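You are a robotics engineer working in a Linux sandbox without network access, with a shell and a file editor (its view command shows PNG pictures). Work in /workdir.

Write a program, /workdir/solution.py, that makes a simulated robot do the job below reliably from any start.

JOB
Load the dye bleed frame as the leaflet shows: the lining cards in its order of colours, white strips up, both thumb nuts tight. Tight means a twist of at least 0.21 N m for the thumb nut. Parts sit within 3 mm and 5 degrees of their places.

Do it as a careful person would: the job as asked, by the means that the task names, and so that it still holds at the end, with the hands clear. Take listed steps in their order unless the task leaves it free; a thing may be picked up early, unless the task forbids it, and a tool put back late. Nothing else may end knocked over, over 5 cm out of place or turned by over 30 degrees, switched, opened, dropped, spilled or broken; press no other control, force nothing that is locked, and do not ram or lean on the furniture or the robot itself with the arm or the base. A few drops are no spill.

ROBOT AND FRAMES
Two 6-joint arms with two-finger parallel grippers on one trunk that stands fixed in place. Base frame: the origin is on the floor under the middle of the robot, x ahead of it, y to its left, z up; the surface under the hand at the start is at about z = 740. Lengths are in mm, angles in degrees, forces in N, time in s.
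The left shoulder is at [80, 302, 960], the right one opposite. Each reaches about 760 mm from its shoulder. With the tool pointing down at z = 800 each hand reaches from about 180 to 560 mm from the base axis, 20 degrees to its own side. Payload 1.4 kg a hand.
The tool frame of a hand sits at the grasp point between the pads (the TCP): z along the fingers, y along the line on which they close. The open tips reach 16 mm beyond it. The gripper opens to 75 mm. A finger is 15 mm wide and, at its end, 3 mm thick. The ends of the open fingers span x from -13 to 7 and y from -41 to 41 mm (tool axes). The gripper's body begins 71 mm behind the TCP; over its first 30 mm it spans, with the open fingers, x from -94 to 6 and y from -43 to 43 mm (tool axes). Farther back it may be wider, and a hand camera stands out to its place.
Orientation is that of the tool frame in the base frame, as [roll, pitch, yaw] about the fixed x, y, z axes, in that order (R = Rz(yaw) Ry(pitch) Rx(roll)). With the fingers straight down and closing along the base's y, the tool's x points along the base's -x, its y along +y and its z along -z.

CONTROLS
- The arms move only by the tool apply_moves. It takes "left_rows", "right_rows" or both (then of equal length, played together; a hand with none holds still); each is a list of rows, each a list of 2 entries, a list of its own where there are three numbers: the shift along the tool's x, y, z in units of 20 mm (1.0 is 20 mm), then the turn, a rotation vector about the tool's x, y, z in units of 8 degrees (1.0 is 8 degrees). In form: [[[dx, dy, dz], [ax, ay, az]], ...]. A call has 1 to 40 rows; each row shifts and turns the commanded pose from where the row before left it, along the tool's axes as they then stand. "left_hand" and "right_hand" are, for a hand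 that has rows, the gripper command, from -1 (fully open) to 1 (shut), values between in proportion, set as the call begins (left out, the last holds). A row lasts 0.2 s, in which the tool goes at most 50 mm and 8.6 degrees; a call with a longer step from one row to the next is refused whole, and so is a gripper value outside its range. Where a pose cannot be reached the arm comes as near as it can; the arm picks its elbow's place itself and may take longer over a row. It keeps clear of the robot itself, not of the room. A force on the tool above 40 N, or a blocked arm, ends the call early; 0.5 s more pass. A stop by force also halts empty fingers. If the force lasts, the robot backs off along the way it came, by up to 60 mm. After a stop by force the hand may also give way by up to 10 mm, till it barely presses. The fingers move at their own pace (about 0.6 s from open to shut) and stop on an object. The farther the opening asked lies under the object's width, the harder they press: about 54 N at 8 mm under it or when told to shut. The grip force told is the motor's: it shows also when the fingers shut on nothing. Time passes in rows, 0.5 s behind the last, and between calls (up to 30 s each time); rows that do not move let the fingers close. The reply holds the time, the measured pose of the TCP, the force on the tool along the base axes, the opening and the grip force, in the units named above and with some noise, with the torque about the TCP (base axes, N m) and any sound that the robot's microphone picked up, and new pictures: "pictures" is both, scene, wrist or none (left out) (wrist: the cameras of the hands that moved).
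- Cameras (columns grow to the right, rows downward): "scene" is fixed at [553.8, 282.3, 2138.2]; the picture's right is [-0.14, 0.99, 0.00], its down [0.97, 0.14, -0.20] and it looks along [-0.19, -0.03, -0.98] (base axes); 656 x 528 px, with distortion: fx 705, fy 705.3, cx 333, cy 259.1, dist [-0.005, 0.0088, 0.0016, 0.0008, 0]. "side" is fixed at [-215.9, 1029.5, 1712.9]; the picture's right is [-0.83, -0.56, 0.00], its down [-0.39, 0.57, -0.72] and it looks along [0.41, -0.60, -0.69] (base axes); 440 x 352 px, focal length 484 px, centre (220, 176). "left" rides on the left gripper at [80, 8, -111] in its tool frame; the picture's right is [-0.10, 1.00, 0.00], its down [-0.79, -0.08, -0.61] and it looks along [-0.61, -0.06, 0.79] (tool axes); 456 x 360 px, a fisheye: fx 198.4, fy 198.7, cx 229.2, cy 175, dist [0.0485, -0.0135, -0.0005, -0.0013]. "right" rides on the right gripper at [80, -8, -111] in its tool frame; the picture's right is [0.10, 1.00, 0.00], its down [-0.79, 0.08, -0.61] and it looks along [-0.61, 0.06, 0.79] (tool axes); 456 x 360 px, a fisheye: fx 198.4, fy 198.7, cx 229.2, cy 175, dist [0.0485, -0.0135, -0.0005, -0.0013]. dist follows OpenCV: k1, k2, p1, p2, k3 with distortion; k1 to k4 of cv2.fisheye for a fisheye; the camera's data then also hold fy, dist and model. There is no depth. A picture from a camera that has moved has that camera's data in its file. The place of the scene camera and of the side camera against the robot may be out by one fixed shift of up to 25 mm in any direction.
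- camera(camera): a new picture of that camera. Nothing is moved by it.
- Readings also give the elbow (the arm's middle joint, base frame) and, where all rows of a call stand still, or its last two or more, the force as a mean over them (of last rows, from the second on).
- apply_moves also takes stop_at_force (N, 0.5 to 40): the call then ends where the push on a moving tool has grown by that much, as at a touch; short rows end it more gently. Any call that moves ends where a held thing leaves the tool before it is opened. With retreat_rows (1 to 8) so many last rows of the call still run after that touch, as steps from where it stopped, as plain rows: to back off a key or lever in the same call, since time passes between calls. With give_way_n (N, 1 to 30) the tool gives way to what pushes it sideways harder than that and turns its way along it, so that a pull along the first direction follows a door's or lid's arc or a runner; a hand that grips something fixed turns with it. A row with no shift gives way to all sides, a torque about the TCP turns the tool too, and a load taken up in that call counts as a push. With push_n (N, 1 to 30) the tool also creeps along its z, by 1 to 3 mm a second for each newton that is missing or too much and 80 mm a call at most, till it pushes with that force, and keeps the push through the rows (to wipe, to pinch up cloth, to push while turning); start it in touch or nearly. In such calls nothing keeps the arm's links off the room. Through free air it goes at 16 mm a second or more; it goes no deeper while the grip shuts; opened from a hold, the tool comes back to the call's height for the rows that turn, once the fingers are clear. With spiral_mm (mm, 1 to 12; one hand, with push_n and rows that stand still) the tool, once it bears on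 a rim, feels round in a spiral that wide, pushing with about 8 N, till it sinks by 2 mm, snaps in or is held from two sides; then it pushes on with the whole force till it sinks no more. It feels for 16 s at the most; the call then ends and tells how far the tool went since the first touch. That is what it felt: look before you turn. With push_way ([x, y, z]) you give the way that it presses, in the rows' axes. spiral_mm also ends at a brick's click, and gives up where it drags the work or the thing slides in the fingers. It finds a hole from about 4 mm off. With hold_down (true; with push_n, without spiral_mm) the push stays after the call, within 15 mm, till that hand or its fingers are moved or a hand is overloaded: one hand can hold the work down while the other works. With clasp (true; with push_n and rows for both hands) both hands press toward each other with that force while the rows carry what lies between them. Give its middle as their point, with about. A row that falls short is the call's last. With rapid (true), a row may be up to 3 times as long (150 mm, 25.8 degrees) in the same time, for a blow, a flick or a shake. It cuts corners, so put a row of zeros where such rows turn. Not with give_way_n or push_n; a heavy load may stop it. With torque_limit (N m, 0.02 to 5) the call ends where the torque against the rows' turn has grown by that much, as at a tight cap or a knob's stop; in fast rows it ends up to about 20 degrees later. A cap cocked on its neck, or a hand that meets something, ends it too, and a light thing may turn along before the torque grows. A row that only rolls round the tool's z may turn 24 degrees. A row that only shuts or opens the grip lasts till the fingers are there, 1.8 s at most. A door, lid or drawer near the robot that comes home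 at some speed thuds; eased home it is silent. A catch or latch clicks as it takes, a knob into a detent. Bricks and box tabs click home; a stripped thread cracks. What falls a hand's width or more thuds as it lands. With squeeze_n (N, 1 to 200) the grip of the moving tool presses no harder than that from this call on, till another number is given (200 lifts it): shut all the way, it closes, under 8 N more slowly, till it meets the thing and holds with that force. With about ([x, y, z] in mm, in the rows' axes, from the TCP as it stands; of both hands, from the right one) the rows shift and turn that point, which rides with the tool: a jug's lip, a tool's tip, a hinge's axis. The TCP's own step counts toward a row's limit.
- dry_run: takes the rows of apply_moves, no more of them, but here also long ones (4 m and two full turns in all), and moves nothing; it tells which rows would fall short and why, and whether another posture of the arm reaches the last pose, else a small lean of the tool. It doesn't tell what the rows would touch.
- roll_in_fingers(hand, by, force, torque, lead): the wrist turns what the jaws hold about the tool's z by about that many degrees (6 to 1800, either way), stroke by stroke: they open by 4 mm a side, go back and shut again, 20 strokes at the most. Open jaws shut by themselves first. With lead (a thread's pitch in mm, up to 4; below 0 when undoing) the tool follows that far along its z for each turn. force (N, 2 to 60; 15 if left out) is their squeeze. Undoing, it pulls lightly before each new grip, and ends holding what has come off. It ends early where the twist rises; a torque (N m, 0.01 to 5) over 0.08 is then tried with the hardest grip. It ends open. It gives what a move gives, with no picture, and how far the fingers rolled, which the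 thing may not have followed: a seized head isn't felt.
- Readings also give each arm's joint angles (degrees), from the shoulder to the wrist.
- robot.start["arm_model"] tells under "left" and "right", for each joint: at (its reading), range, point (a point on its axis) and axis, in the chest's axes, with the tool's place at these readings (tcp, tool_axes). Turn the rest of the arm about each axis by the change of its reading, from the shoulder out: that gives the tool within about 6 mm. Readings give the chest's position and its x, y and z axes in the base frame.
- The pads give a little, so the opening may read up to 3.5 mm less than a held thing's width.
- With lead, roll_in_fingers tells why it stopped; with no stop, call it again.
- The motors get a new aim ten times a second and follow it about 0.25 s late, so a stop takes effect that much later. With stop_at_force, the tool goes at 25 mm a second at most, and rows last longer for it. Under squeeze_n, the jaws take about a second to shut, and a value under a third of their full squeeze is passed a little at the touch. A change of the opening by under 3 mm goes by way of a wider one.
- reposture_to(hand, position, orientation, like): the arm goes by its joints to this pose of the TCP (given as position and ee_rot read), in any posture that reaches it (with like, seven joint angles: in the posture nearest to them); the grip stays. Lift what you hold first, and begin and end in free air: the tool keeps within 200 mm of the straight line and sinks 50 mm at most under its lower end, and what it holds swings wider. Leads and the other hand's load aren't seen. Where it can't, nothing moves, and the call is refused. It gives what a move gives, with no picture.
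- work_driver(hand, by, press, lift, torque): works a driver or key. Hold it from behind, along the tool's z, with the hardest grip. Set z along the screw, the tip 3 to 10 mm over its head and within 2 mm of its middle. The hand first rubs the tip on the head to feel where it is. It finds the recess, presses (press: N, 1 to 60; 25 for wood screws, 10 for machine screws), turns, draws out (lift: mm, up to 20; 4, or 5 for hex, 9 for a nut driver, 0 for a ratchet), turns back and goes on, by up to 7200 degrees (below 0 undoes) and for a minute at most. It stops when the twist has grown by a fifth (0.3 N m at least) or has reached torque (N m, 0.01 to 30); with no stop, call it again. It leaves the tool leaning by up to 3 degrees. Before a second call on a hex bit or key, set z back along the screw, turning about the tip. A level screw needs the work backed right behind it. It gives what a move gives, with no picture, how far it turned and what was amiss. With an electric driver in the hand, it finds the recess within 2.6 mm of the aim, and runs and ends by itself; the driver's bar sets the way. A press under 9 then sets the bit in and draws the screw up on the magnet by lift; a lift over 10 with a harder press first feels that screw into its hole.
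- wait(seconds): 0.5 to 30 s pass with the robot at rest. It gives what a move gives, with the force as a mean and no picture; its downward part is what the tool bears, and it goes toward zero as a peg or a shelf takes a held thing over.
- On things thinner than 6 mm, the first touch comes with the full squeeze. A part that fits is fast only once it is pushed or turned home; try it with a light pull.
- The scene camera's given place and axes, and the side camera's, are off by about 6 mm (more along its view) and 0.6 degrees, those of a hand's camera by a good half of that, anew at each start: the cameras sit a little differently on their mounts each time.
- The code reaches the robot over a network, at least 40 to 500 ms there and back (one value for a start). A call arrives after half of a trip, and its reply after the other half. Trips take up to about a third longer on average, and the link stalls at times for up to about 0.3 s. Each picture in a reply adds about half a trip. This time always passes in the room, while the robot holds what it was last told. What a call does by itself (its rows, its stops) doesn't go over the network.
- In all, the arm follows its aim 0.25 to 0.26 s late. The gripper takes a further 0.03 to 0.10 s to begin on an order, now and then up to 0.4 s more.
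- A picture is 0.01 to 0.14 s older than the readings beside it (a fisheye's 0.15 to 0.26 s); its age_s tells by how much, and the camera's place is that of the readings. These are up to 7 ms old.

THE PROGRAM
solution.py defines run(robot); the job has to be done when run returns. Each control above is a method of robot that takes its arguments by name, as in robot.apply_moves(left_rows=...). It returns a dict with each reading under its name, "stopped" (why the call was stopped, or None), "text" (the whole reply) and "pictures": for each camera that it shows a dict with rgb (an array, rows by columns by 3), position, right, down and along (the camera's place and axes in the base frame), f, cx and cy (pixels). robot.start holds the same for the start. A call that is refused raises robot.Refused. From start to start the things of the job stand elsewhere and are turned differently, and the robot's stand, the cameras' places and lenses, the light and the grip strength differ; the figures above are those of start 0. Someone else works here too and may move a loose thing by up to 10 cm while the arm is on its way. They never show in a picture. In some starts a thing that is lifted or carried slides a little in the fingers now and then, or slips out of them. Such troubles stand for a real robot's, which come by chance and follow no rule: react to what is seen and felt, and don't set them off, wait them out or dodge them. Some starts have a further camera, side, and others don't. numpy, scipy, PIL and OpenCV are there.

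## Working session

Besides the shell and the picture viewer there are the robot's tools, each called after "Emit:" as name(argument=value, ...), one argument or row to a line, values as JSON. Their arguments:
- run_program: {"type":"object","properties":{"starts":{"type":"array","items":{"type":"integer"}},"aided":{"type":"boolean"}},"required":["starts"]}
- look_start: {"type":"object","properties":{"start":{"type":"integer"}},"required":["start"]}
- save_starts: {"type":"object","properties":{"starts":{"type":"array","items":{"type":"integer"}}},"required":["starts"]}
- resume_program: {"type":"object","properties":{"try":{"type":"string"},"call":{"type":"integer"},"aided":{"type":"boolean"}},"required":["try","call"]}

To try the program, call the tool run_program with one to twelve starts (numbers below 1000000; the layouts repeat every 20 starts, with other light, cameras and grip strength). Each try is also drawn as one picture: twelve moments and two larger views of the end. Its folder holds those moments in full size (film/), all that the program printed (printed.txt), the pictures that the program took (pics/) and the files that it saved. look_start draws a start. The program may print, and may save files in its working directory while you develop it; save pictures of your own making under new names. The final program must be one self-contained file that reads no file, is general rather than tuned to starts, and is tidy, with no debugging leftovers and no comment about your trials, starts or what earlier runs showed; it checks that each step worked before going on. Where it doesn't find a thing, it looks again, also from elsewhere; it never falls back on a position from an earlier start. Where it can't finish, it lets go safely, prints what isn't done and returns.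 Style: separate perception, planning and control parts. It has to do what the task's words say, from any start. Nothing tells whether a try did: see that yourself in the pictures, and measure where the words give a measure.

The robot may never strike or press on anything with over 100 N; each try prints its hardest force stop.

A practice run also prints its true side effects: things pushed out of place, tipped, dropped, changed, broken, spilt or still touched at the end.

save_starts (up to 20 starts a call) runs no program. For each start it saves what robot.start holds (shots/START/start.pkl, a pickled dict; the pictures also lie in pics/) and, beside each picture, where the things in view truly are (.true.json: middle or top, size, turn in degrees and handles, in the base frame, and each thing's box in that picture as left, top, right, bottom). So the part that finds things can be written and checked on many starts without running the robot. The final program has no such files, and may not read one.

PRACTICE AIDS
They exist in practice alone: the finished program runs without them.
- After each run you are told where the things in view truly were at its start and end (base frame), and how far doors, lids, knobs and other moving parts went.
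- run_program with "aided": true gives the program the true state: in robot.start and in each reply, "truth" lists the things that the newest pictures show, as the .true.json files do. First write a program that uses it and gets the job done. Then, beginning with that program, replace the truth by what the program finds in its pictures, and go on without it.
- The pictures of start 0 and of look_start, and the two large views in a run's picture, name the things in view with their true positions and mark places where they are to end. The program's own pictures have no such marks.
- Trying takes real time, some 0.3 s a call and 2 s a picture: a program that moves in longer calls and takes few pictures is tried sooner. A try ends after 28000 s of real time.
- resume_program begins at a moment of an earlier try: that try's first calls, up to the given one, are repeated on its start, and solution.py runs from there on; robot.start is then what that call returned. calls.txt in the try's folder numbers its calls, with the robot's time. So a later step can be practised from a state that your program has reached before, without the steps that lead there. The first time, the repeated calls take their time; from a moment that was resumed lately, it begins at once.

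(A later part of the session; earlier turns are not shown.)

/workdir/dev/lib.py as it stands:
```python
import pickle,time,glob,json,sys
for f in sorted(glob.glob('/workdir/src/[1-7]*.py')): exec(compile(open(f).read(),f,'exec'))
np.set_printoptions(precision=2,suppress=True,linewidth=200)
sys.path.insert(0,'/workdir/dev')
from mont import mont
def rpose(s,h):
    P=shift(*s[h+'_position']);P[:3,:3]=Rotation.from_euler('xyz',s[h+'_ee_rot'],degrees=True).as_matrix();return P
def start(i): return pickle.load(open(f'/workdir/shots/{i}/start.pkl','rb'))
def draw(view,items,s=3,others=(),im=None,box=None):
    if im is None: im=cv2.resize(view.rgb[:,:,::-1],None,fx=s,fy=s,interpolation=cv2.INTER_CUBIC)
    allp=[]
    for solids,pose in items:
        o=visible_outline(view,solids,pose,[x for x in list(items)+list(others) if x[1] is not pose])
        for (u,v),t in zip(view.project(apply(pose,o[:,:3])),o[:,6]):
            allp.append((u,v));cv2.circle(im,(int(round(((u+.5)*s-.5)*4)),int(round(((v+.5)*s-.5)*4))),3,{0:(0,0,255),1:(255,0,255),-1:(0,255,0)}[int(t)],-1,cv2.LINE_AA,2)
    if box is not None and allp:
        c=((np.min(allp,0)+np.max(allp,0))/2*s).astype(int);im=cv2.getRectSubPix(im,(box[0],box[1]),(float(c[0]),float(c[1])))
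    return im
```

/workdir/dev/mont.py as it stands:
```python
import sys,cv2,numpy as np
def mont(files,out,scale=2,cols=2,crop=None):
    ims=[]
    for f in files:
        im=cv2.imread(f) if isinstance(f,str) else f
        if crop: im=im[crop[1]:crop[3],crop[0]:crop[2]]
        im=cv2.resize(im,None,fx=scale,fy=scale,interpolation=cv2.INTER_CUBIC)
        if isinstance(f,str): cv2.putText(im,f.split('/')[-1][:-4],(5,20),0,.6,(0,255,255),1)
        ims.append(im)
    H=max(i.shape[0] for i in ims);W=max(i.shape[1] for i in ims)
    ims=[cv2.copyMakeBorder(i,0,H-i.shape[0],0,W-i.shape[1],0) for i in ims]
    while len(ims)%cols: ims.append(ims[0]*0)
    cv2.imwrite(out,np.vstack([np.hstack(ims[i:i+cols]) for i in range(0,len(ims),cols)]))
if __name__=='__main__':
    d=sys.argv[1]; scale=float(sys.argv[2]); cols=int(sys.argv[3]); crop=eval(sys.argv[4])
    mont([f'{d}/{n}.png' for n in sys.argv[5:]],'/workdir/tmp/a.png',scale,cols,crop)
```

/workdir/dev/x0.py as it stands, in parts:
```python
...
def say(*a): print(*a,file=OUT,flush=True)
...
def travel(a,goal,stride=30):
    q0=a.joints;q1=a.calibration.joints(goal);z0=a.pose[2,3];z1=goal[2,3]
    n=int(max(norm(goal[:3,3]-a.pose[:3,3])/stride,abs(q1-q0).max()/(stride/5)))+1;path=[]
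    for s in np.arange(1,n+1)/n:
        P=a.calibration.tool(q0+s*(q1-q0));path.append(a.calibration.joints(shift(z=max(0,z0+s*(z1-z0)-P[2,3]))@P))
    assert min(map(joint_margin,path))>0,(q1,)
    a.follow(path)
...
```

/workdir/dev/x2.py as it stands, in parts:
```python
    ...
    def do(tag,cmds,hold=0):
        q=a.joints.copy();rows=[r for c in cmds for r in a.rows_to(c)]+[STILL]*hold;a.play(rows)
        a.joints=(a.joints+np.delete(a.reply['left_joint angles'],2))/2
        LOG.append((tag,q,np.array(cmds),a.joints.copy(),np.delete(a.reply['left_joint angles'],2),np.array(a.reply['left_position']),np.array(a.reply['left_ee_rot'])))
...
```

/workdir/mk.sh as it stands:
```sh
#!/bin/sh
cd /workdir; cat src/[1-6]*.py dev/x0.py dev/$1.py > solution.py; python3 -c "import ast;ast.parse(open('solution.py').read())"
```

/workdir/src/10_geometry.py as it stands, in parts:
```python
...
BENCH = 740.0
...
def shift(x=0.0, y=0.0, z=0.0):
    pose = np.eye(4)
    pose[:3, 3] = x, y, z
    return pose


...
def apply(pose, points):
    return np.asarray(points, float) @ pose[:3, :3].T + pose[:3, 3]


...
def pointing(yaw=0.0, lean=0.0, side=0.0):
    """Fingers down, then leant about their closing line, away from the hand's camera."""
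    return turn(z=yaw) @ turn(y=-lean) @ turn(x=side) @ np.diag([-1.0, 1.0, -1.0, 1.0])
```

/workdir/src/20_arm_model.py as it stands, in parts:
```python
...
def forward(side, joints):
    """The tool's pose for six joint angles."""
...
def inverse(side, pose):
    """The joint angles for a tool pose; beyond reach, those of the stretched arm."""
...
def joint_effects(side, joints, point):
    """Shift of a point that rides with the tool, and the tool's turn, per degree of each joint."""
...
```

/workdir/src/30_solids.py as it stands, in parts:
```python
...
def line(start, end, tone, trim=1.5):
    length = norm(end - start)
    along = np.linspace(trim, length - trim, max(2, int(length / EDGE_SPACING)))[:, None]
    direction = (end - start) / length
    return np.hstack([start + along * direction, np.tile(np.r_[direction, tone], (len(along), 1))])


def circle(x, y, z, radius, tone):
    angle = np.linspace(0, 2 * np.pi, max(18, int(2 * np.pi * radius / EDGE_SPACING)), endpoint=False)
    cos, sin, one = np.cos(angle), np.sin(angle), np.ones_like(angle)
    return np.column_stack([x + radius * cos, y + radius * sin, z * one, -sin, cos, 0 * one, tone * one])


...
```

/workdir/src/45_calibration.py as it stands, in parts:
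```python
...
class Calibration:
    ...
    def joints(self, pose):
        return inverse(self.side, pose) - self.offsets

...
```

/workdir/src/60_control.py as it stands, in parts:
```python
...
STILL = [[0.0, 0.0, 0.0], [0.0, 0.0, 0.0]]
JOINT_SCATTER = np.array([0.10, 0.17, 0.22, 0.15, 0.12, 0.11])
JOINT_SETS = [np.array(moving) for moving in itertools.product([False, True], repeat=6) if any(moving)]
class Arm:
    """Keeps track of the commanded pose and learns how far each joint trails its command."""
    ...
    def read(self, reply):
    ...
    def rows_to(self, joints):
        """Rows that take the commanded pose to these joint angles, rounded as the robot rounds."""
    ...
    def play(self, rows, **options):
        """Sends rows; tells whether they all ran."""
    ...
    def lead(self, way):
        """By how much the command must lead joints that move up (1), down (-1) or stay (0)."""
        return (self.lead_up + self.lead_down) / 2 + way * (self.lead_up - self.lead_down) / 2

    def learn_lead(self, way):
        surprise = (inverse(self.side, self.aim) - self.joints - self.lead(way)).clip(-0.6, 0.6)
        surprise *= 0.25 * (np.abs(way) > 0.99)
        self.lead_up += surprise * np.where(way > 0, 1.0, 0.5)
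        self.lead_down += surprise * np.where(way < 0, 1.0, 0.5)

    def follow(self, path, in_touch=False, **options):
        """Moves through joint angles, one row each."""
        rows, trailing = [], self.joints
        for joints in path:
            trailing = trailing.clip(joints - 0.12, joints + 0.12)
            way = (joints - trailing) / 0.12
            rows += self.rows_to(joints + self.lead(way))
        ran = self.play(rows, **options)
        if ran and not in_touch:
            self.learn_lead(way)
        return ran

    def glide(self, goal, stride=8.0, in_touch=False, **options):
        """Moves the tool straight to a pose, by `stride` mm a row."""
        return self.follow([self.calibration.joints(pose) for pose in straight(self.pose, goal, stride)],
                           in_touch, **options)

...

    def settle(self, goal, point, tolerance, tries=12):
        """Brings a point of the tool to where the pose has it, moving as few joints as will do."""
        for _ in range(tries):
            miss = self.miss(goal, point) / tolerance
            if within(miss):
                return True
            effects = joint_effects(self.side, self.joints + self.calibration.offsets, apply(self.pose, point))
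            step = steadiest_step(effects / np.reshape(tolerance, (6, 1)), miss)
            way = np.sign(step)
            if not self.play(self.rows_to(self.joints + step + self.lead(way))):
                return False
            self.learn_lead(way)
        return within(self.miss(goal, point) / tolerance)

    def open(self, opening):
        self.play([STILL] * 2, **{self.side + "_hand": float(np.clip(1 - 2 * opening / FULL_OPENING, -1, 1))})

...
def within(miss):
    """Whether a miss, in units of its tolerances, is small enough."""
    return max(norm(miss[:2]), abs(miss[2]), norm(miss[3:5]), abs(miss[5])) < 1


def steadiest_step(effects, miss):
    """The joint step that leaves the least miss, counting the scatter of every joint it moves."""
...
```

View /workdir/tmp/a.png

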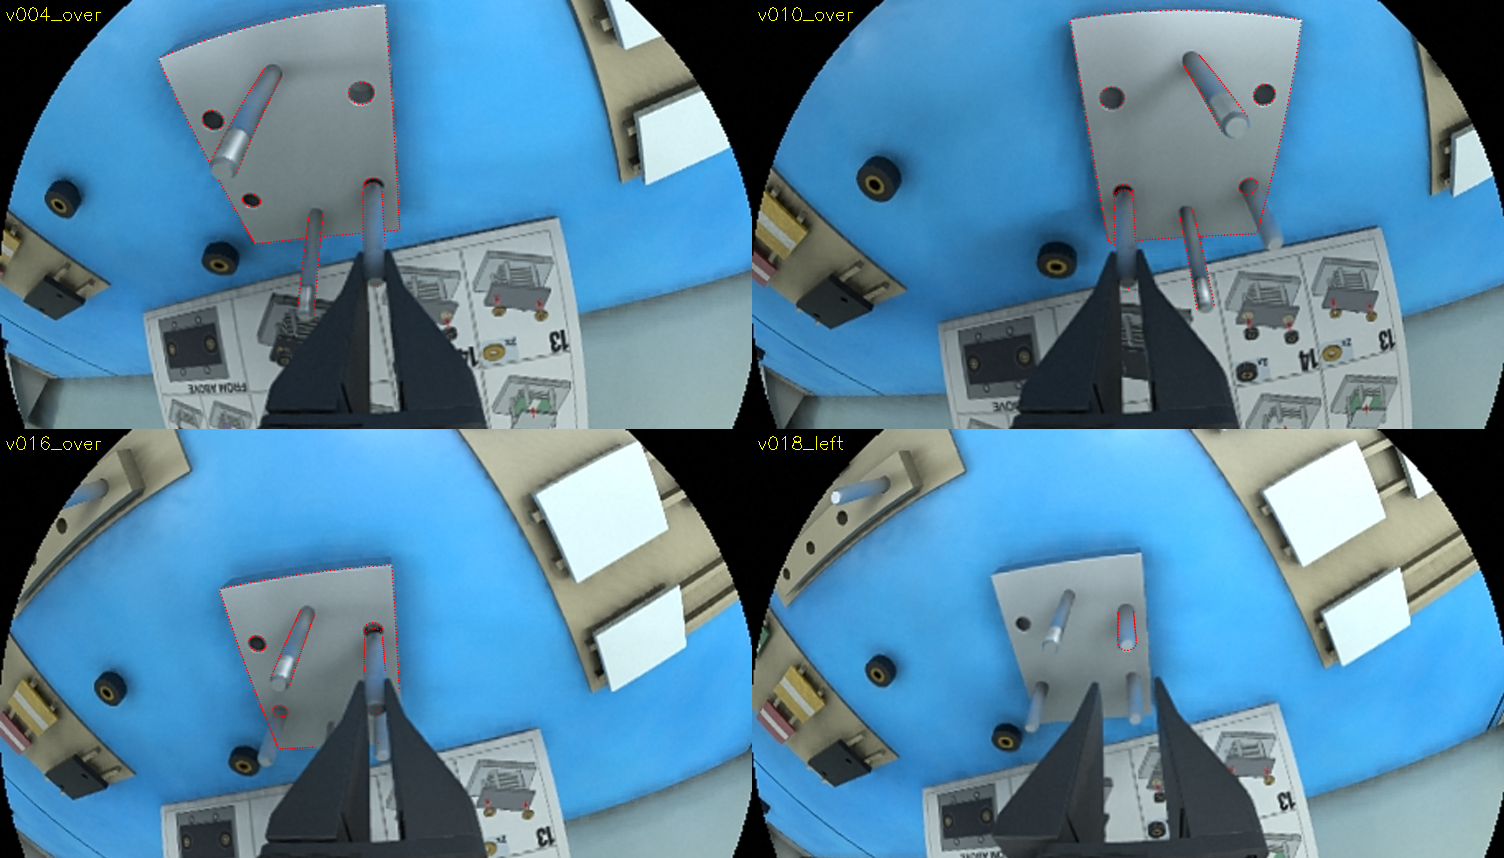

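```bash
cd /workdir && cat dev/x2.py dev/p1.py && cat > dev/x3.py <<'EOF'
def run(robot):
    import os
    a=Arm(robot,'left');rng=np.random.default_rng(int(os.getcwd().split('start')[-1]));log=[]
    travel(a,shift(480,330,880)@pointing(10,20))
    mid=a.lead(np.zeros(6))
    a.play(a.rows_to(a.joints+mid))
    q00=a.joints.copy()
    for it in range(200):
        n=(1,3,8)[it%3];kind=(it//3)%4
        step=np.zeros(6)
        js=([0,3],[3],[4,5],[0])[kind]
        for j in js: step[j]=rng.uniform(.03,.4)*(np.sign(q00[j]-a.joints[j]+rng.normal()*.4))
        way=np.sign(step);q=a.joints.copy();c0=inverse('left',a.aim);c1=q+step+a.lead(way)
        rows=[]
        if n>1:
            ce=q+a.lead(way*.7)
            rows+=a.rows_to(ce)
            for s in np.arange(1,n)/(n-1): rows+=a.rows_to(ce+s*(c1-ce))
        else: rows=a.rows_to(c1)
        a.play(rows);q1=a.joints.copy();c1=inverse('left',a.aim)
        a.play(a.rows_to(a.joints+mid));q2=a.joints.copy()
        log.append((n,kind,step,q,c0,c1,q1,q2))
    log2=[]
    for it in range(45):
        n=(2,4,8)[it%3];step=np.zeros(6);step[1]=1.2*(1 if it%2==0 else -1)
        way=np.sign(step);q=a.joints.copy();c1=q+step+a.lead(way);ce=q+a.lead(way*.7);rows=a.rows_to(ce)
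        for s in np.arange(1,n)/(n-1): rows+=a.rows_to(ce+s*(c1-ce))
        a.play(rows);q1=a.joints.copy();a.play(a.rows_to(a.joints+mid));log2.append((n,step,q,c1,q1,a.joints.copy()))
    # aim re-sync by reposture_to
    for k in range(6):
        q=q00+rng.normal(size=6)*4;P=forward('left',q)
        t=a.reply['t'];r=robot.reposture_to(hand='left',position=P[:3,3].tolist(),orientation=Rotation.from_matrix(P[:3,:3]).as_euler('xyz',degrees=True).tolist())
        q0=a.joints.copy();a.read(r);a.aim=P;say('repost',np.sign(q-q0),q-a.joints,r['t']-t,r['text'][:150].replace('\n',' '))
        for s in(1,-1):
            a.play(sum([a.rows_to(q+s*2*u) for u in(.25,.5,.75,1)],[]));say('   lead',s,q+s*2-a.joints)
    pickle.dump((log,log2),open('log.pkl','wb'));print('\n'*1500)
EOF
./mk.sh x3
```

```text
def run(robot):
    a=Arm(robot,'left');rng=np.random.default_rng(1);LOG=[]
    travel(a,shift(470,300,880)@pointing(0,20));q0=a.joints.copy()
    C=a.lead(np.zeros(6));W=a.lead(np.ones(6))-C
    def do(tag,cmds,hold=0):
        q=a.joints.copy();rows=[r for c in cmds for r in a.rows_to(c)]+[STILL]*hold;a.play(rows)
        a.joints=(a.joints+np.delete(a.reply['left_joint angles'],2))/2
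        LOG.append((tag,q,np.array(cmds),a.joints.copy(),np.delete(a.reply['left_joint angles'],2),np.array(a.reply['left_position']),np.array(a.reply['left_ee_rot'])))
    for k in range(15): do('still',[inverse('left',a.aim)])
    for k in range(130):
        sg=np.sign(q0+rng.normal(0,1,6)-a.joints);do('step',[a.joints+C+sg*(W+rng.uniform(-.15,.6,6)*[.7,1.3,1.3,1,1,1])])
    for k in range(130):
        sg=np.sign(q0+rng.normal(0,1,6)-a.joints);do('pulse',[a.joints+C+sg*(W*rng.uniform(1,3.5,6)),a.joints+C])
    pickle.dump(LOG,open('log.pkl','wb'));print('\n'*1500)
import pickle,numpy as np,cv2,sys,glob
np.set_printoptions(precision=3,suppress=True,linewidth=200)
im=np.full((6*200,1600,3),255,np.uint8)
for r,f in enumerate(sorted(glob.glob('/workdir/runs/011*/log.pkl'))):
    L=pickle.load(open(f,'rb'))
    S=[l for l in L if l[0]=='still'];print('noise',np.std([l[3] for l in S],0),np.std([l[4] for l in S],0),np.std([l[5] for l in S],0),np.std([l[6]%360 for l in S],0))
    for m,tag in enumerate(('step','pulse')):
        x0=200+400*(2*m+r)
        for j in range(6):
            y0=100+200*j;sx=190/([.75,1.8,1.5,1,1,1][j] if m==0 else [.8,3,2,1.2,1,1][j])
            cv2.line(im,(x0-195,y0),(x0+195,y0),(0,0,0));cv2.line(im,(x0,y0-95),(x0,y0+95),(0,0,0))
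            for t in np.arange(-3,3.1,.5):
                if abs(t*sx)<195: cv2.line(im,(int(x0+t*sx),y0-4),(int(x0+t*sx),y0+4),(0,0,0))
            for t in(-.5,.5): cv2.line(im,(x0-195,int(y0+t*110)),(x0+195,int(y0+t*110)),(200,200,200))
            for l in L:
                if l[0]==tag: cv2.circle(im,(int(x0+(l[2][0][j]-l[1][j])*sx),int(y0-(l[3][j]-l[1][j])*110)),2,(0,0,255),-1)
cv2.imwrite('/workdir/tmp/a.png',im)
```

Emit:
run_program(
  starts=[0,3],
  aided=true,
)

```text
start 0: the program ran to its end; ended at 573 s after 510 calls; force stops 0; side effects: none; picture: runs/012_start0/film.png
truly, at the start (base frame, mm): frame base middle [488.0, 318.0, 783.0], turned -13.0 degrees; red lining card middle [415.0, -114.0, 753.0], turned -87.0 degrees; acrylic plate middle [337.0, 470.0, 755.0], turned -69.0 degrees; green lining card middle [309.0, -9.0, 753.0], turned -87.0 degrees; acrylic plate middle [298.0, 573.0, 755.0], turned -69.0 degrees; yellow lining card middle [409.0, -4.0, 753.0], turned -87.0 degrees; acrylic plate middle [431.0, 506.0, 755.0], turned -69.0 degrees; acrylic plate middle [524.0, 541.0, 755.0], turned -69.0 degrees; purple lining card middle [315.0, -119.0, 753.0], turned -87.0 degrees; guide pin middle [322.0, 250.0, 774.0], turned -94.0 degrees; guide pin middle [320.0, 206.0, 774.0], turned -94.0 degrees; guide pin middle [317.0, 162.0, 774.0], turned -94.0 degrees; acrylic plate middle [392.0, 609.0, 755.0], turned -69.0 degrees; guide pin middle [314.0, 118.0, 774.0], turned -94.0 degrees; brass washer middle [273.0, 217.0, 753.0], turned -94.0 degrees; brass washer middle [270.0, 157.0, 753.0], turned -94.0 degrees
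truly, at the end (base frame, mm): frame base middle [488.0, 318.0, 783.0], turned -13.0 degrees; red lining card middle [415.0, -114.0, 753.0], turned -87.0 degrees; acrylic plate middle [337.0, 470.0, 755.0], turned -69.0 degrees; green lining card middle [309.0, -9.0, 753.0], turned -87.0 degrees; acrylic plate middle [298.0, 573.0, 755.0], turned -69.0 degrees; yellow lining card middle [409.0, -4.0, 753.0], turned -87.0 degrees; acrylic plate middle [431.0, 506.0, 755.0], turned -69.0 degrees; acrylic plate middle [524.0, 541.0, 755.0], turned -69.0 degrees; purple lining card middle [315.0, -119.0, 753.0], turned -87.0 degrees; guide pin middle [322.0, 250.0, 774.0], turned -94.0 degrees; guide pin middle [320.0, 206.0, 774.0], turned -94.0 degrees; guide pin middle [317.0, 162.0, 774.0], turned -94.0 degrees; acrylic plate middle [392.0, 609.0, 755.0], turned -69.0 degrees; guide pin middle [314.0, 118.0, 774.0], turned -94.0 degrees; brass washer middle [273.0, 217.0, 753.0], turned -94.0 degrees; brass washer middle [270.0, 157.0, 753.0], turned -94.0 degrees

start 3: the program ran to its end; ended at 637 s after 510 calls; force stops 0; side effects: none; picture: runs/012_start3/film.png
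truly, at the start (base frame, mm): frame base middle [516.0, 321.0, 783.0], turned 104.0 degrees; red lining card middle [477.0, -133.0, 753.0], turned -93.0 degrees; acrylic plate middle [367.0, 543.0, 755.0], turned -103.0 degrees; green lining card middle [384.0, -17.0, 753.0], turned -93.0 degrees; acrylic plate middle [392.0, 650.0, 755.0], turned -103.0 degrees; yellow lining card middle [484.0, -23.0, 753.0], turned -93.0 degrees; acrylic plate middle [465.0, 520.0, 755.0], turned -103.0 degrees; acrylic plate middle [562.0, 498.0, 755.0], turned -103.0 degrees; purple lining card middle [377.0, -127.0, 753.0], turned -93.0 degrees; guide pin middle [400.0, 331.0, 774.0], turned -89.0 degrees; guide pin middle [401.0, 287.0, 774.0], turned -89.0 degrees; guide pin middle [401.0, 243.0, 774.0], turned -89.0 degrees; acrylic plate middle [490.0, 627.0, 755.0], turned -103.0 degrees; guide pin middle [402.0, 199.0, 774.0], turned -89.0 degrees; brass washer middle [354.0, 294.0, 753.0], turned -89.0 degrees; brass washer middle [355.0, 234.0, 753.0], turned -89.0 degrees
truly, at the end (base frame, mm): frame base middle [516.0, 321.0, 783.0], turned 104.0 degrees; red lining card middle [477.0, -133.0, 753.0], turned -93.0 degrees; acrylic plate middle [367.0, 543.0, 755.0], turned -103.0 degrees; green lining card middle [384.0, -17.0, 753.0], turned -93.0 degrees; acrylic plate middle [392.0, 650.0, 755.0], turned -103.0 degrees; yellow lining card middle [484.0, -23.0, 753.0], turned -93.0 degrees; acrylic plate middle [465.0, 520.0, 755.0], turned -103.0 degrees; acrylic plate middle [562.0, 498.0, 755.0], turned -103.0 degrees; purple lining card middle [377.0, -127.0, 753.0], turned -93.0 degrees; guide pin middle [400.0, 331.0, 774.0], turned -89.0 degrees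; guide pin middle [401.0, 287.0, 774.0], turned -89.0 degrees; guide pin middle [401.0, 243.0, 774.0], turned -89.0 degrees; acrylic plate middle [490.0, 627.0, 755.0], turned -103.0 degrees; guide pin middle [402.0, 199.0, 774.0], turned -89.0 degrees; brass washer middle [354.0, 294.0, 753.0], turned -89.0 degrees; brass washer middle [355.0, 234.0, 753.0], turned -89.0 degrees
```

```bash
cd /workdir && cat > dev/p3.py <<'EOF'
import pickle,numpy as np,cv2,glob
np.set_printoptions(precision=3,suppress=True,linewidth=200)
im=np.full((4*220,1560,3),255,np.uint8)
for r,f in enumerate(sorted(glob.glob('/workdir/runs/012*/log.pkl'))):
    L,L2=pickle.load(open(f,'rb'))
    for n in(1,3,8):
        for kind,js in enumerate(([0,3],[3],[4,5],[0])):
            S=[l for l in L if l[0]==n and l[1]==kind]
            e=np.array([(l[6]-l[3]-l[2])*np.where(l[2]==0,1,np.sign(l[2])) for l in S]);b=np.array([l[7]-l[6] for l in S])
            print(r,n,js,'bias',e.mean(0),'sd',e.std(0),'recentre',np.sqrt((b**2).mean(0)))
        for jj,j in enumerate((0,3,4,5)):
            x0=130+260*(3*r+(1,3,8).index(n));y0=110+220*jj
            cv2.line(im,(x0-125,y0),(x0+125,y0),(0,0,0));cv2.line(im,(x0,y0-100),(x0,y0+100),(0,0,0));cv2.line(im,(x0-100,y0+100),(x0+100,y0-100),(200,200,200))
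            for l in L:
                if l[0]==n and l[2][j]: cv2.circle(im,(int(x0+l[2][j]*200),int(y0-(l[6]-l[3])[j]*200)),2,(0,0,255),-1)
    for n in(2,4,8):
        for sg in(1,-1):
            e=np.array([l[4]-l[2]-l[1] for l in L2 if l[0]==n and l[1][1]*sg>0]);print('j2',n,sg,e.mean(0),e.std(0))
cv2.imwrite('/workdir/tmp/a.png',im)
EOF
python3 dev/p3.py; cat runs/012_start0/out.txt
```

```text
0 1 [0, 3] bias [-0.047  0.003  0.017 -0.169  0.     0.004] sd [0.112 0.038 0.069 0.148 0.038 0.055] recentre [0.091 0.041 0.097 0.156 0.043 0.056]
0 1 [3] bias [-0.044 -0.002  0.018 -0.161  0.008 -0.006] sd [0.057 0.03  0.089 0.136 0.048 0.053] recentre [0.054 0.051 0.085 0.146 0.031 0.065]
0 1 [4, 5] bias [ 0.011 -0.001  0.007 -0.063  0.002 -0.077] sd [0.043 0.028 0.055 0.083 0.116 0.11 ] recentre [0.053 0.036 0.047 0.075 0.07  0.066]
0 1 [0] bias [-0.032 -0.011  0.038 -0.034 -0.006 -0.001] sd [0.088 0.033 0.067 0.071 0.062 0.078] recentre [0.088 0.024 0.051 0.054 0.039 0.086]
0 3 [0, 3] bias [-0.01   0.015  0.006 -0.112 -0.011 -0.019] sd [0.108 0.049 0.084 0.141 0.05  0.068] recentre [0.093 0.031 0.068 0.147 0.047 0.035]
0 3 [3] bias [-0.03  -0.003  0.064 -0.137 -0.018 -0.012] sd [0.041 0.044 0.065 0.212 0.035 0.041] recentre [0.054 0.031 0.045 0.111 0.024 0.033]
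0 3 [4, 5] bias [-0.004  0.005  0.036 -0.093 -0.041 -0.097] sd [0.057 0.041 0.085 0.103 0.102 0.109] recentre [0.059 0.042 0.127 0.154 0.073 0.059]
0 3 [0] bias [-0.026 -0.005  0.034 -0.077  0.019 -0.027] sd [0.075 0.035 0.055 0.063 0.042 0.063] recentre [0.093 0.028 0.072 0.086 0.037 0.06 ]
0 8 [0, 3] bias [-0.027  0.002  0.033 -0.086 -0.008 -0.04 ] sd [0.106 0.053 0.072 0.155 0.044 0.056] recentre [0.122 0.038 0.05  0.144 0.036 0.037]
0 8 [3] bias [-0.022 -0.007  0.035 -0.095  0.     0.006] sd [0.057 0.037 0.084 0.145 0.038 0.039] recentre [0.044 0.037 0.053 0.106 0.028 0.033]
0 8 [4, 5] bias [-0.011  0.     0.052 -0.142 -0.041 -0.041] sd [0.063 0.05  0.078 0.096 0.093 0.133] recentre [0.08  0.026 0.097 0.14  0.085 0.075]
0 8 [0] bias [-0.045 -0.008  0.049 -0.09   0.009 -0.006] sd [0.069 0.048 0.073 0.085 0.03  0.073] recentre [0.101 0.033 0.066 0.084 0.03  0.05 ]
j2 2 1 [-0.005 -0.239  0.002 -0.01  -0.022 -0.003] [0.075 0.135 0.073 0.09  0.072 0.062]
j2 2 -1 [ 0.014 -0.194 -0.013 -0.013  0.017  0.021] [0.105 0.126 0.068 0.082 0.062 0.065]
j2 4 1 [-0.033 -0.162  0.023 -0.113 -0.006 -0.02 ] [0.064 0.132 0.071 0.119 0.075 0.038]
j2 4 -1 [ 0.006 -0.085 -0.003 -0.02  -0.027 -0.002] [0.057 0.144 0.094 0.119 0.056 0.064]
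j2 8 1 [-0.101 -0.154  0.076 -0.181 -0.026 -0.054] [0.065 0.095 0.056 0.103 0.039 0.027]
j2 8 -1 [ 0.025 -0.118  0.023 -0.099 -0.001  0.016] [0.047 0.157 0.036 0.051 0.058 0.045]
1 1 [0, 3] bias [ 0.013 -0.006  0.008 -0.032  0.053  0.028] sd [0.075 0.043 0.077 0.217 0.062 0.045] recentre [0.119 0.05  0.065 0.09  0.073 0.052]
1 1 [3] bias [ 0.004  0.    -0.013 -0.151  0.007 -0.002] sd [0.033 0.037 0.059 0.165 0.041 0.058] recentre [0.06  0.043 0.058 0.11  0.045 0.038]
1 1 [4, 5] bias [ 0.029 -0.007  0.004 -0.019 -0.119 -0.057] sd [0.081 0.049 0.066 0.065 0.16  0.129] recentre [0.046 0.021 0.034 0.068 0.073 0.041]
1 1 [0] bias [-0.011 -0.002  0.014 -0.005  0.002  0.024] sd [0.085 0.035 0.063 0.062 0.053 0.062] recentre [0.098 0.033 0.05  0.073 0.055 0.063]
1 3 [0, 3] bias [ 0.035  0.003  0.001 -0.036  0.034  0.041] sd [0.064 0.068 0.08  0.197 0.063 0.058] recentre [0.104 0.054 0.076 0.102 0.063 0.06 ]
1 3 [3] bias [-0.008 -0.007 -0.01  -0.043  0.019  0.004] sd [0.046 0.03  0.051 0.185 0.031 0.041] recentre [0.052 0.025 0.035 0.077 0.059 0.045]
1 3 [4, 5] bias [ 0.009  0.004 -0.007 -0.015 -0.132 -0.105] sd [0.049 0.049 0.071 0.084 0.144 0.103] recentre [0.077 0.037 0.054 0.06  0.064 0.038]
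1 3 [0] bias [ 0.004 -0.    -0.003 -0.003  0.009  0.02 ] sd [0.087 0.041 0.064 0.057 0.076 0.057] recentre [0.077 0.032 0.055 0.077 0.052 0.044]
1 8 [0, 3] bias [ 0.008 -0.012 -0.012 -0.108  0.019  0.025] sd [0.074 0.053 0.11  0.158 0.06  0.06 ] recentre [0.104 0.042 0.072 0.085 0.066 0.058]
1 8 [3] bias [-0.014  0.018 -0.053 -0.098  0.002  0.007] sd [0.054 0.044 0.08  0.226 0.052 0.032] recentre [0.041 0.044 0.069 0.091 0.05  0.039]
1 8 [4, 5] bias [ 0.031 -0.003 -0.005 -0.005 -0.081 -0.046] sd [0.062 0.05  0.086 0.115 0.158 0.116] recentre [0.054 0.021 0.043 0.079 0.065 0.064]
1 8 [0] bias [ 0.014  0.001 -0.015  0.003  0.02   0.047] sd [0.088 0.046 0.081 0.114 0.025 0.07 ] recentre [0.083 0.053 0.08  0.076 0.018 0.039]
j2 2 1 [ 0.    -0.074 -0.069  0.051  0.012 -0.011] [0.039 0.175 0.106 0.121 0.043 0.042]
j2 2 -1 [ 0.074 -0.005  0.053 -0.054  0.014 -0.01 ] [0.069 0.152 0.051 0.061 0.044 0.059]
j2 4 1 [-0.033 -0.061 -0.051 -0.024 -0.     0.002] [0.108 0.063 0.087 0.123 0.058 0.048]
j2 4 -1 [ 0.041 -0.019  0.018 -0.028  0.045  0.021] [0.071 0.176 0.087 0.104 0.077 0.057]
j2 8 1 [ 0.032 -0.025 -0.033 -0.066  0.065  0.018] [0.06  0.133 0.045 0.058 0.032 0.029]
j2 8 -1 [ 0.068  0.011 -0.007  0.008  0.053 -0.014] [0.053 0.057 0.06  0.085 0.087 0.065]
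repost [-1.  1. -1.  1.  1. -1.] [-0.24  0.79 -0.76  0.3   0.29 -0.26] 1.0 t: 551.6 left_position: [513.3, 365.0, 895.6] left_ee_rot: [178.7, 25.8, -171.0] left_contact_force: [-3.9, -1.0, -1.2] left_moment: [0.0, -0.06, -0.0
   lead 1 [0.32 0.62 0.07 0.52 0.26 0.24]
   lead -1 [-0.2  -0.9  -0.64 -0.37 -0.33 -0.18]
repost [ 1. -1.  1. -1. -1.  1.] [ 0.29 -0.7   0.22 -0.14 -0.27  0.33] 0.8999999999999773 t: 555.3 left_position: [528.2, 295.4, 904.2] left_ee_rot: [-172.8, 28.8, -171.9] left_contact_force: [3.7, 0.4, 0.8] left_moment: [0.02, 0.02, 0.0] l
   lead 1 [0.13 0.75 0.3  0.36 0.23 0.17]
   lead -1 [-0.19 -0.33 -1.23 -0.29 -0.34 -0.04]
repost [-1. -1.  1.  1.  1.  1.] [-0.23 -0.74  0.34  0.68  0.15  0.38] 0.8999999999999773 t: 559.0 left_position: [453.9, 358.2, 912.1] left_ee_rot: [179.7, 17.5, -162.8] left_contact_force: [2.5, -0.4, -0.2] left_moment: [-0.02, -0.07, -0.
   lead 1 [0.35 0.49 0.57 0.3  0.37 0.4 ]
   lead -1 [-0.31 -1.05 -0.41 -0.41 -0.17 -0.28]
repost [ 1.  1. -1. -1.  1. -1.] [ 0.31  0.76 -0.84 -0.44  0.35 -0.24] 0.8999999999999773 t: 562.8 left_position: [507.3, 328.0, 885.7] left_ee_rot: [179.9, 23.3, -170.1] left_contact_force: [-2.4, 0.0, -0.3] left_moment: [-0.02, 0.02, 0.01
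   lead 1 [0.33 0.78 0.29 0.61 0.22 0.38]
   lead -1 [-0.11 -0.7  -0.37 -0.72 -0.38  0.01]
repost [ 1. -1.  1. -1. -1. -1.] [ 0.03 -0.92  0.65  0.09 -0.42 -0.38] 0.8999999999999773 t: 566.5 left_position: [505.3, 312.9, 904.5] left_ee_rot: [-172.0, 26.1, -173.7] left_contact_force: [1.0, 0.3, -0.8] left_moment: [0.02, -0.01, 0.06
   lead 1 [ 0.27  1.01 -0.13  0.76  0.09  0.29]
   lead -1 [-0.17 -0.85 -0.71 -0.04 -0.36 -0.15]
repost [1. 1. 1. 1. 1. 1.] [ 0.21  0.17 -0.01  0.34  0.42  0.19] 0.900000000000091 t: 570.2 left_position: [424.9, 320.7, 808.8] left_ee_rot: [175.9, 7.1, -168.5] left_contact_force: [0.2, 1.0, 0.2] left_moment: [-0.03, -0.03, -0.04]
   lead 1 [ 0.13  0.83 -0.48  1.02  0.27  0.4 ]
   lead -1 [-0.42 -0.93 -0.52 -0.57 -0.44 -0.65]
```

View /workdir/tmp/a.png

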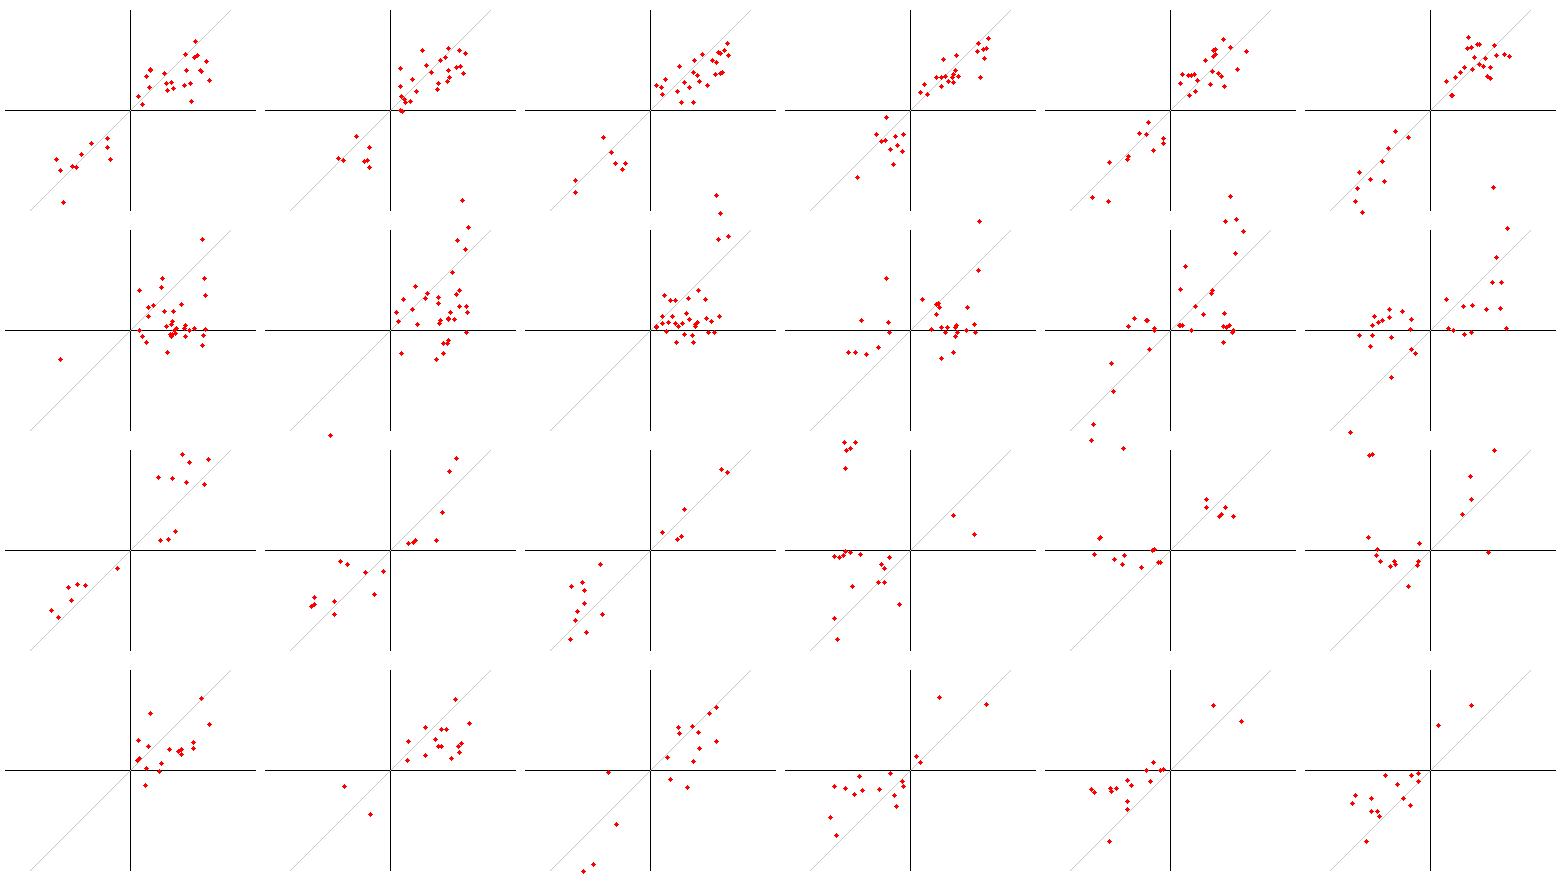

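```bash
cd /workdir && python3 - <<'EOF'
import re
s=open('src/60_control.py').read()
old=s[s.index('    def learn_lead'):s.index('    def follow')]
new='''    def learn_lead(self, way):
        surprise = (inverse(self.side, self.aim) - self.joints - self.lead(way)).clip(-0.4, 0.4)
        surprise *= 0.12 * np.abs(way)
        self.lead_up += surprise * np.where(way > 0, 1.0, 0.4)
        self.lead_down += surprise * np.where(way < 0, 1.0, 0.4)

'''
s=s.replace(old,new)
old=s[s.index('    def follow'):s.index('    def glide')]
new='''    def follow(self, path, in_touch=False, **options):
        """Moves through joint angles, one row each."""
        rows, trailing, start = [], self.joints, self.joints
        for joints in path:
            trailing = trailing.clip(joints - 0.12, joints + 0.12)
            way = (joints - trailing) / 0.12
            rows += self.rows_to(joints + self.lead(way))
        ran = self.play(rows, **options)
        if ran and not in_touch:
            self.learn_lead(np.sign(way) * (way * (joints - start) > 1.5))
        return ran

'''
s=s.replace(old,new)
old=s[s.index('    def settle'):s.index('    def open')]
new='''    def effects(self, point):
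        return joint_effects(self.side, self.joints + self.calibration.offsets, apply(self.pose, point))

    def aiming_miss(self, goal, point, hover):
        """The miss that would be left if the shoulder alone lowered the point to the pose, and
        the joints' effects on it. Its third entry is the miss of the height of hovering."""
        effects, along_dip = self.effects(point), np.eye(6)
        along_dip[:2, 2] = -effects[:2, 1] / effects[2, 1]
        return along_dip @ self.miss(goal, point) + [0, 0, hover, 0, 0, 0], along_dip @ effects

    def settle(self, goal, point, tolerance, hover=0.0, tries=10):
        """Brings a point of the tool to where the pose has it, moving as few joints as will do."""
        for attempt in range(tries + 1):
            miss, effects = self.aiming_miss(goal, point, hover)
            if within(miss / tolerance / (1 + 0.05 * attempt)):
                return True
            if attempt < tries:
                step = steadiest_step(effects / np.reshape(tolerance, (6, 1)), miss / tolerance)
                self.nudge(step)
        return False

    def nudge(self, step):
        goal = self.joints + step + self.lead(np.sign(step))
        return self.play(self.rows_to((inverse(self.side, self.aim) + goal) / 2) + self.rows_to(goal))

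    def dip(self, point, height):
        """Lowers a point of the tool to a height by the shoulder alone, which strays least."""
        step = np.zeros(6)
        step[1] = (BENCH + height - apply(self.pose, point)[2]) / self.effects(point)[2, 1]
        return self.follow([self.joints + share * step for share in (0.25, 0.5, 0.75, 1.0)], in_touch=True)

    def stir(self, goal, radius):
        """Presses toward a pose while circling round it, first wider and then narrower."""
        angles = np.radians(np.arange(45, 1441, 45))
        radii = radius * np.sin(angles / 8)
        return self.follow([self.calibration.joints(shift(r * np.cos(angle), r * np.sin(angle)) @ goal)
                            for r, angle in zip(radii, angles)], in_touch=True)

'''
s=s.replace(old,new)
s=s.replace("JOINT_SCATTER = np.array([0.10, 0.17, 0.22, 0.15, 0.12, 0.11])","JOINT_SCATTER = np.array([0.07, 0.17, 0.22, 0.17, 0.12, 0.10])")
open('src/60_control.py','w').write(s)
EOF
cat > dev/q1.py <<'EOF'
exec(open('/workdir/dev/lib.py').read())
s=start(0);p=s['pictures']['scene'];P=np.eye(4);P[:3,:]=np.c_[p['right'],p['down'],p['along'],p['position']]
def back(u,v,z):
    d=P[:3,:3]@[(u-p['cx'])/p['f'],(v-p['cy'])/p['f'],1];return P[:3,3]+d*(z-P[2,3])/d[2]
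print(back(266,336,756),back(294,400,756),back(161,359,760),back(141,306,755),back(353,375,758))
EOF
python3 dev/q1.py
```

```text
[451.57 135.08 756.  ] [565.06 208.2  756.  ] [524.96 -58.76 760.  ] [ 428.52 -118.84  755.  ] [501.88 313.88 758.  ]
```

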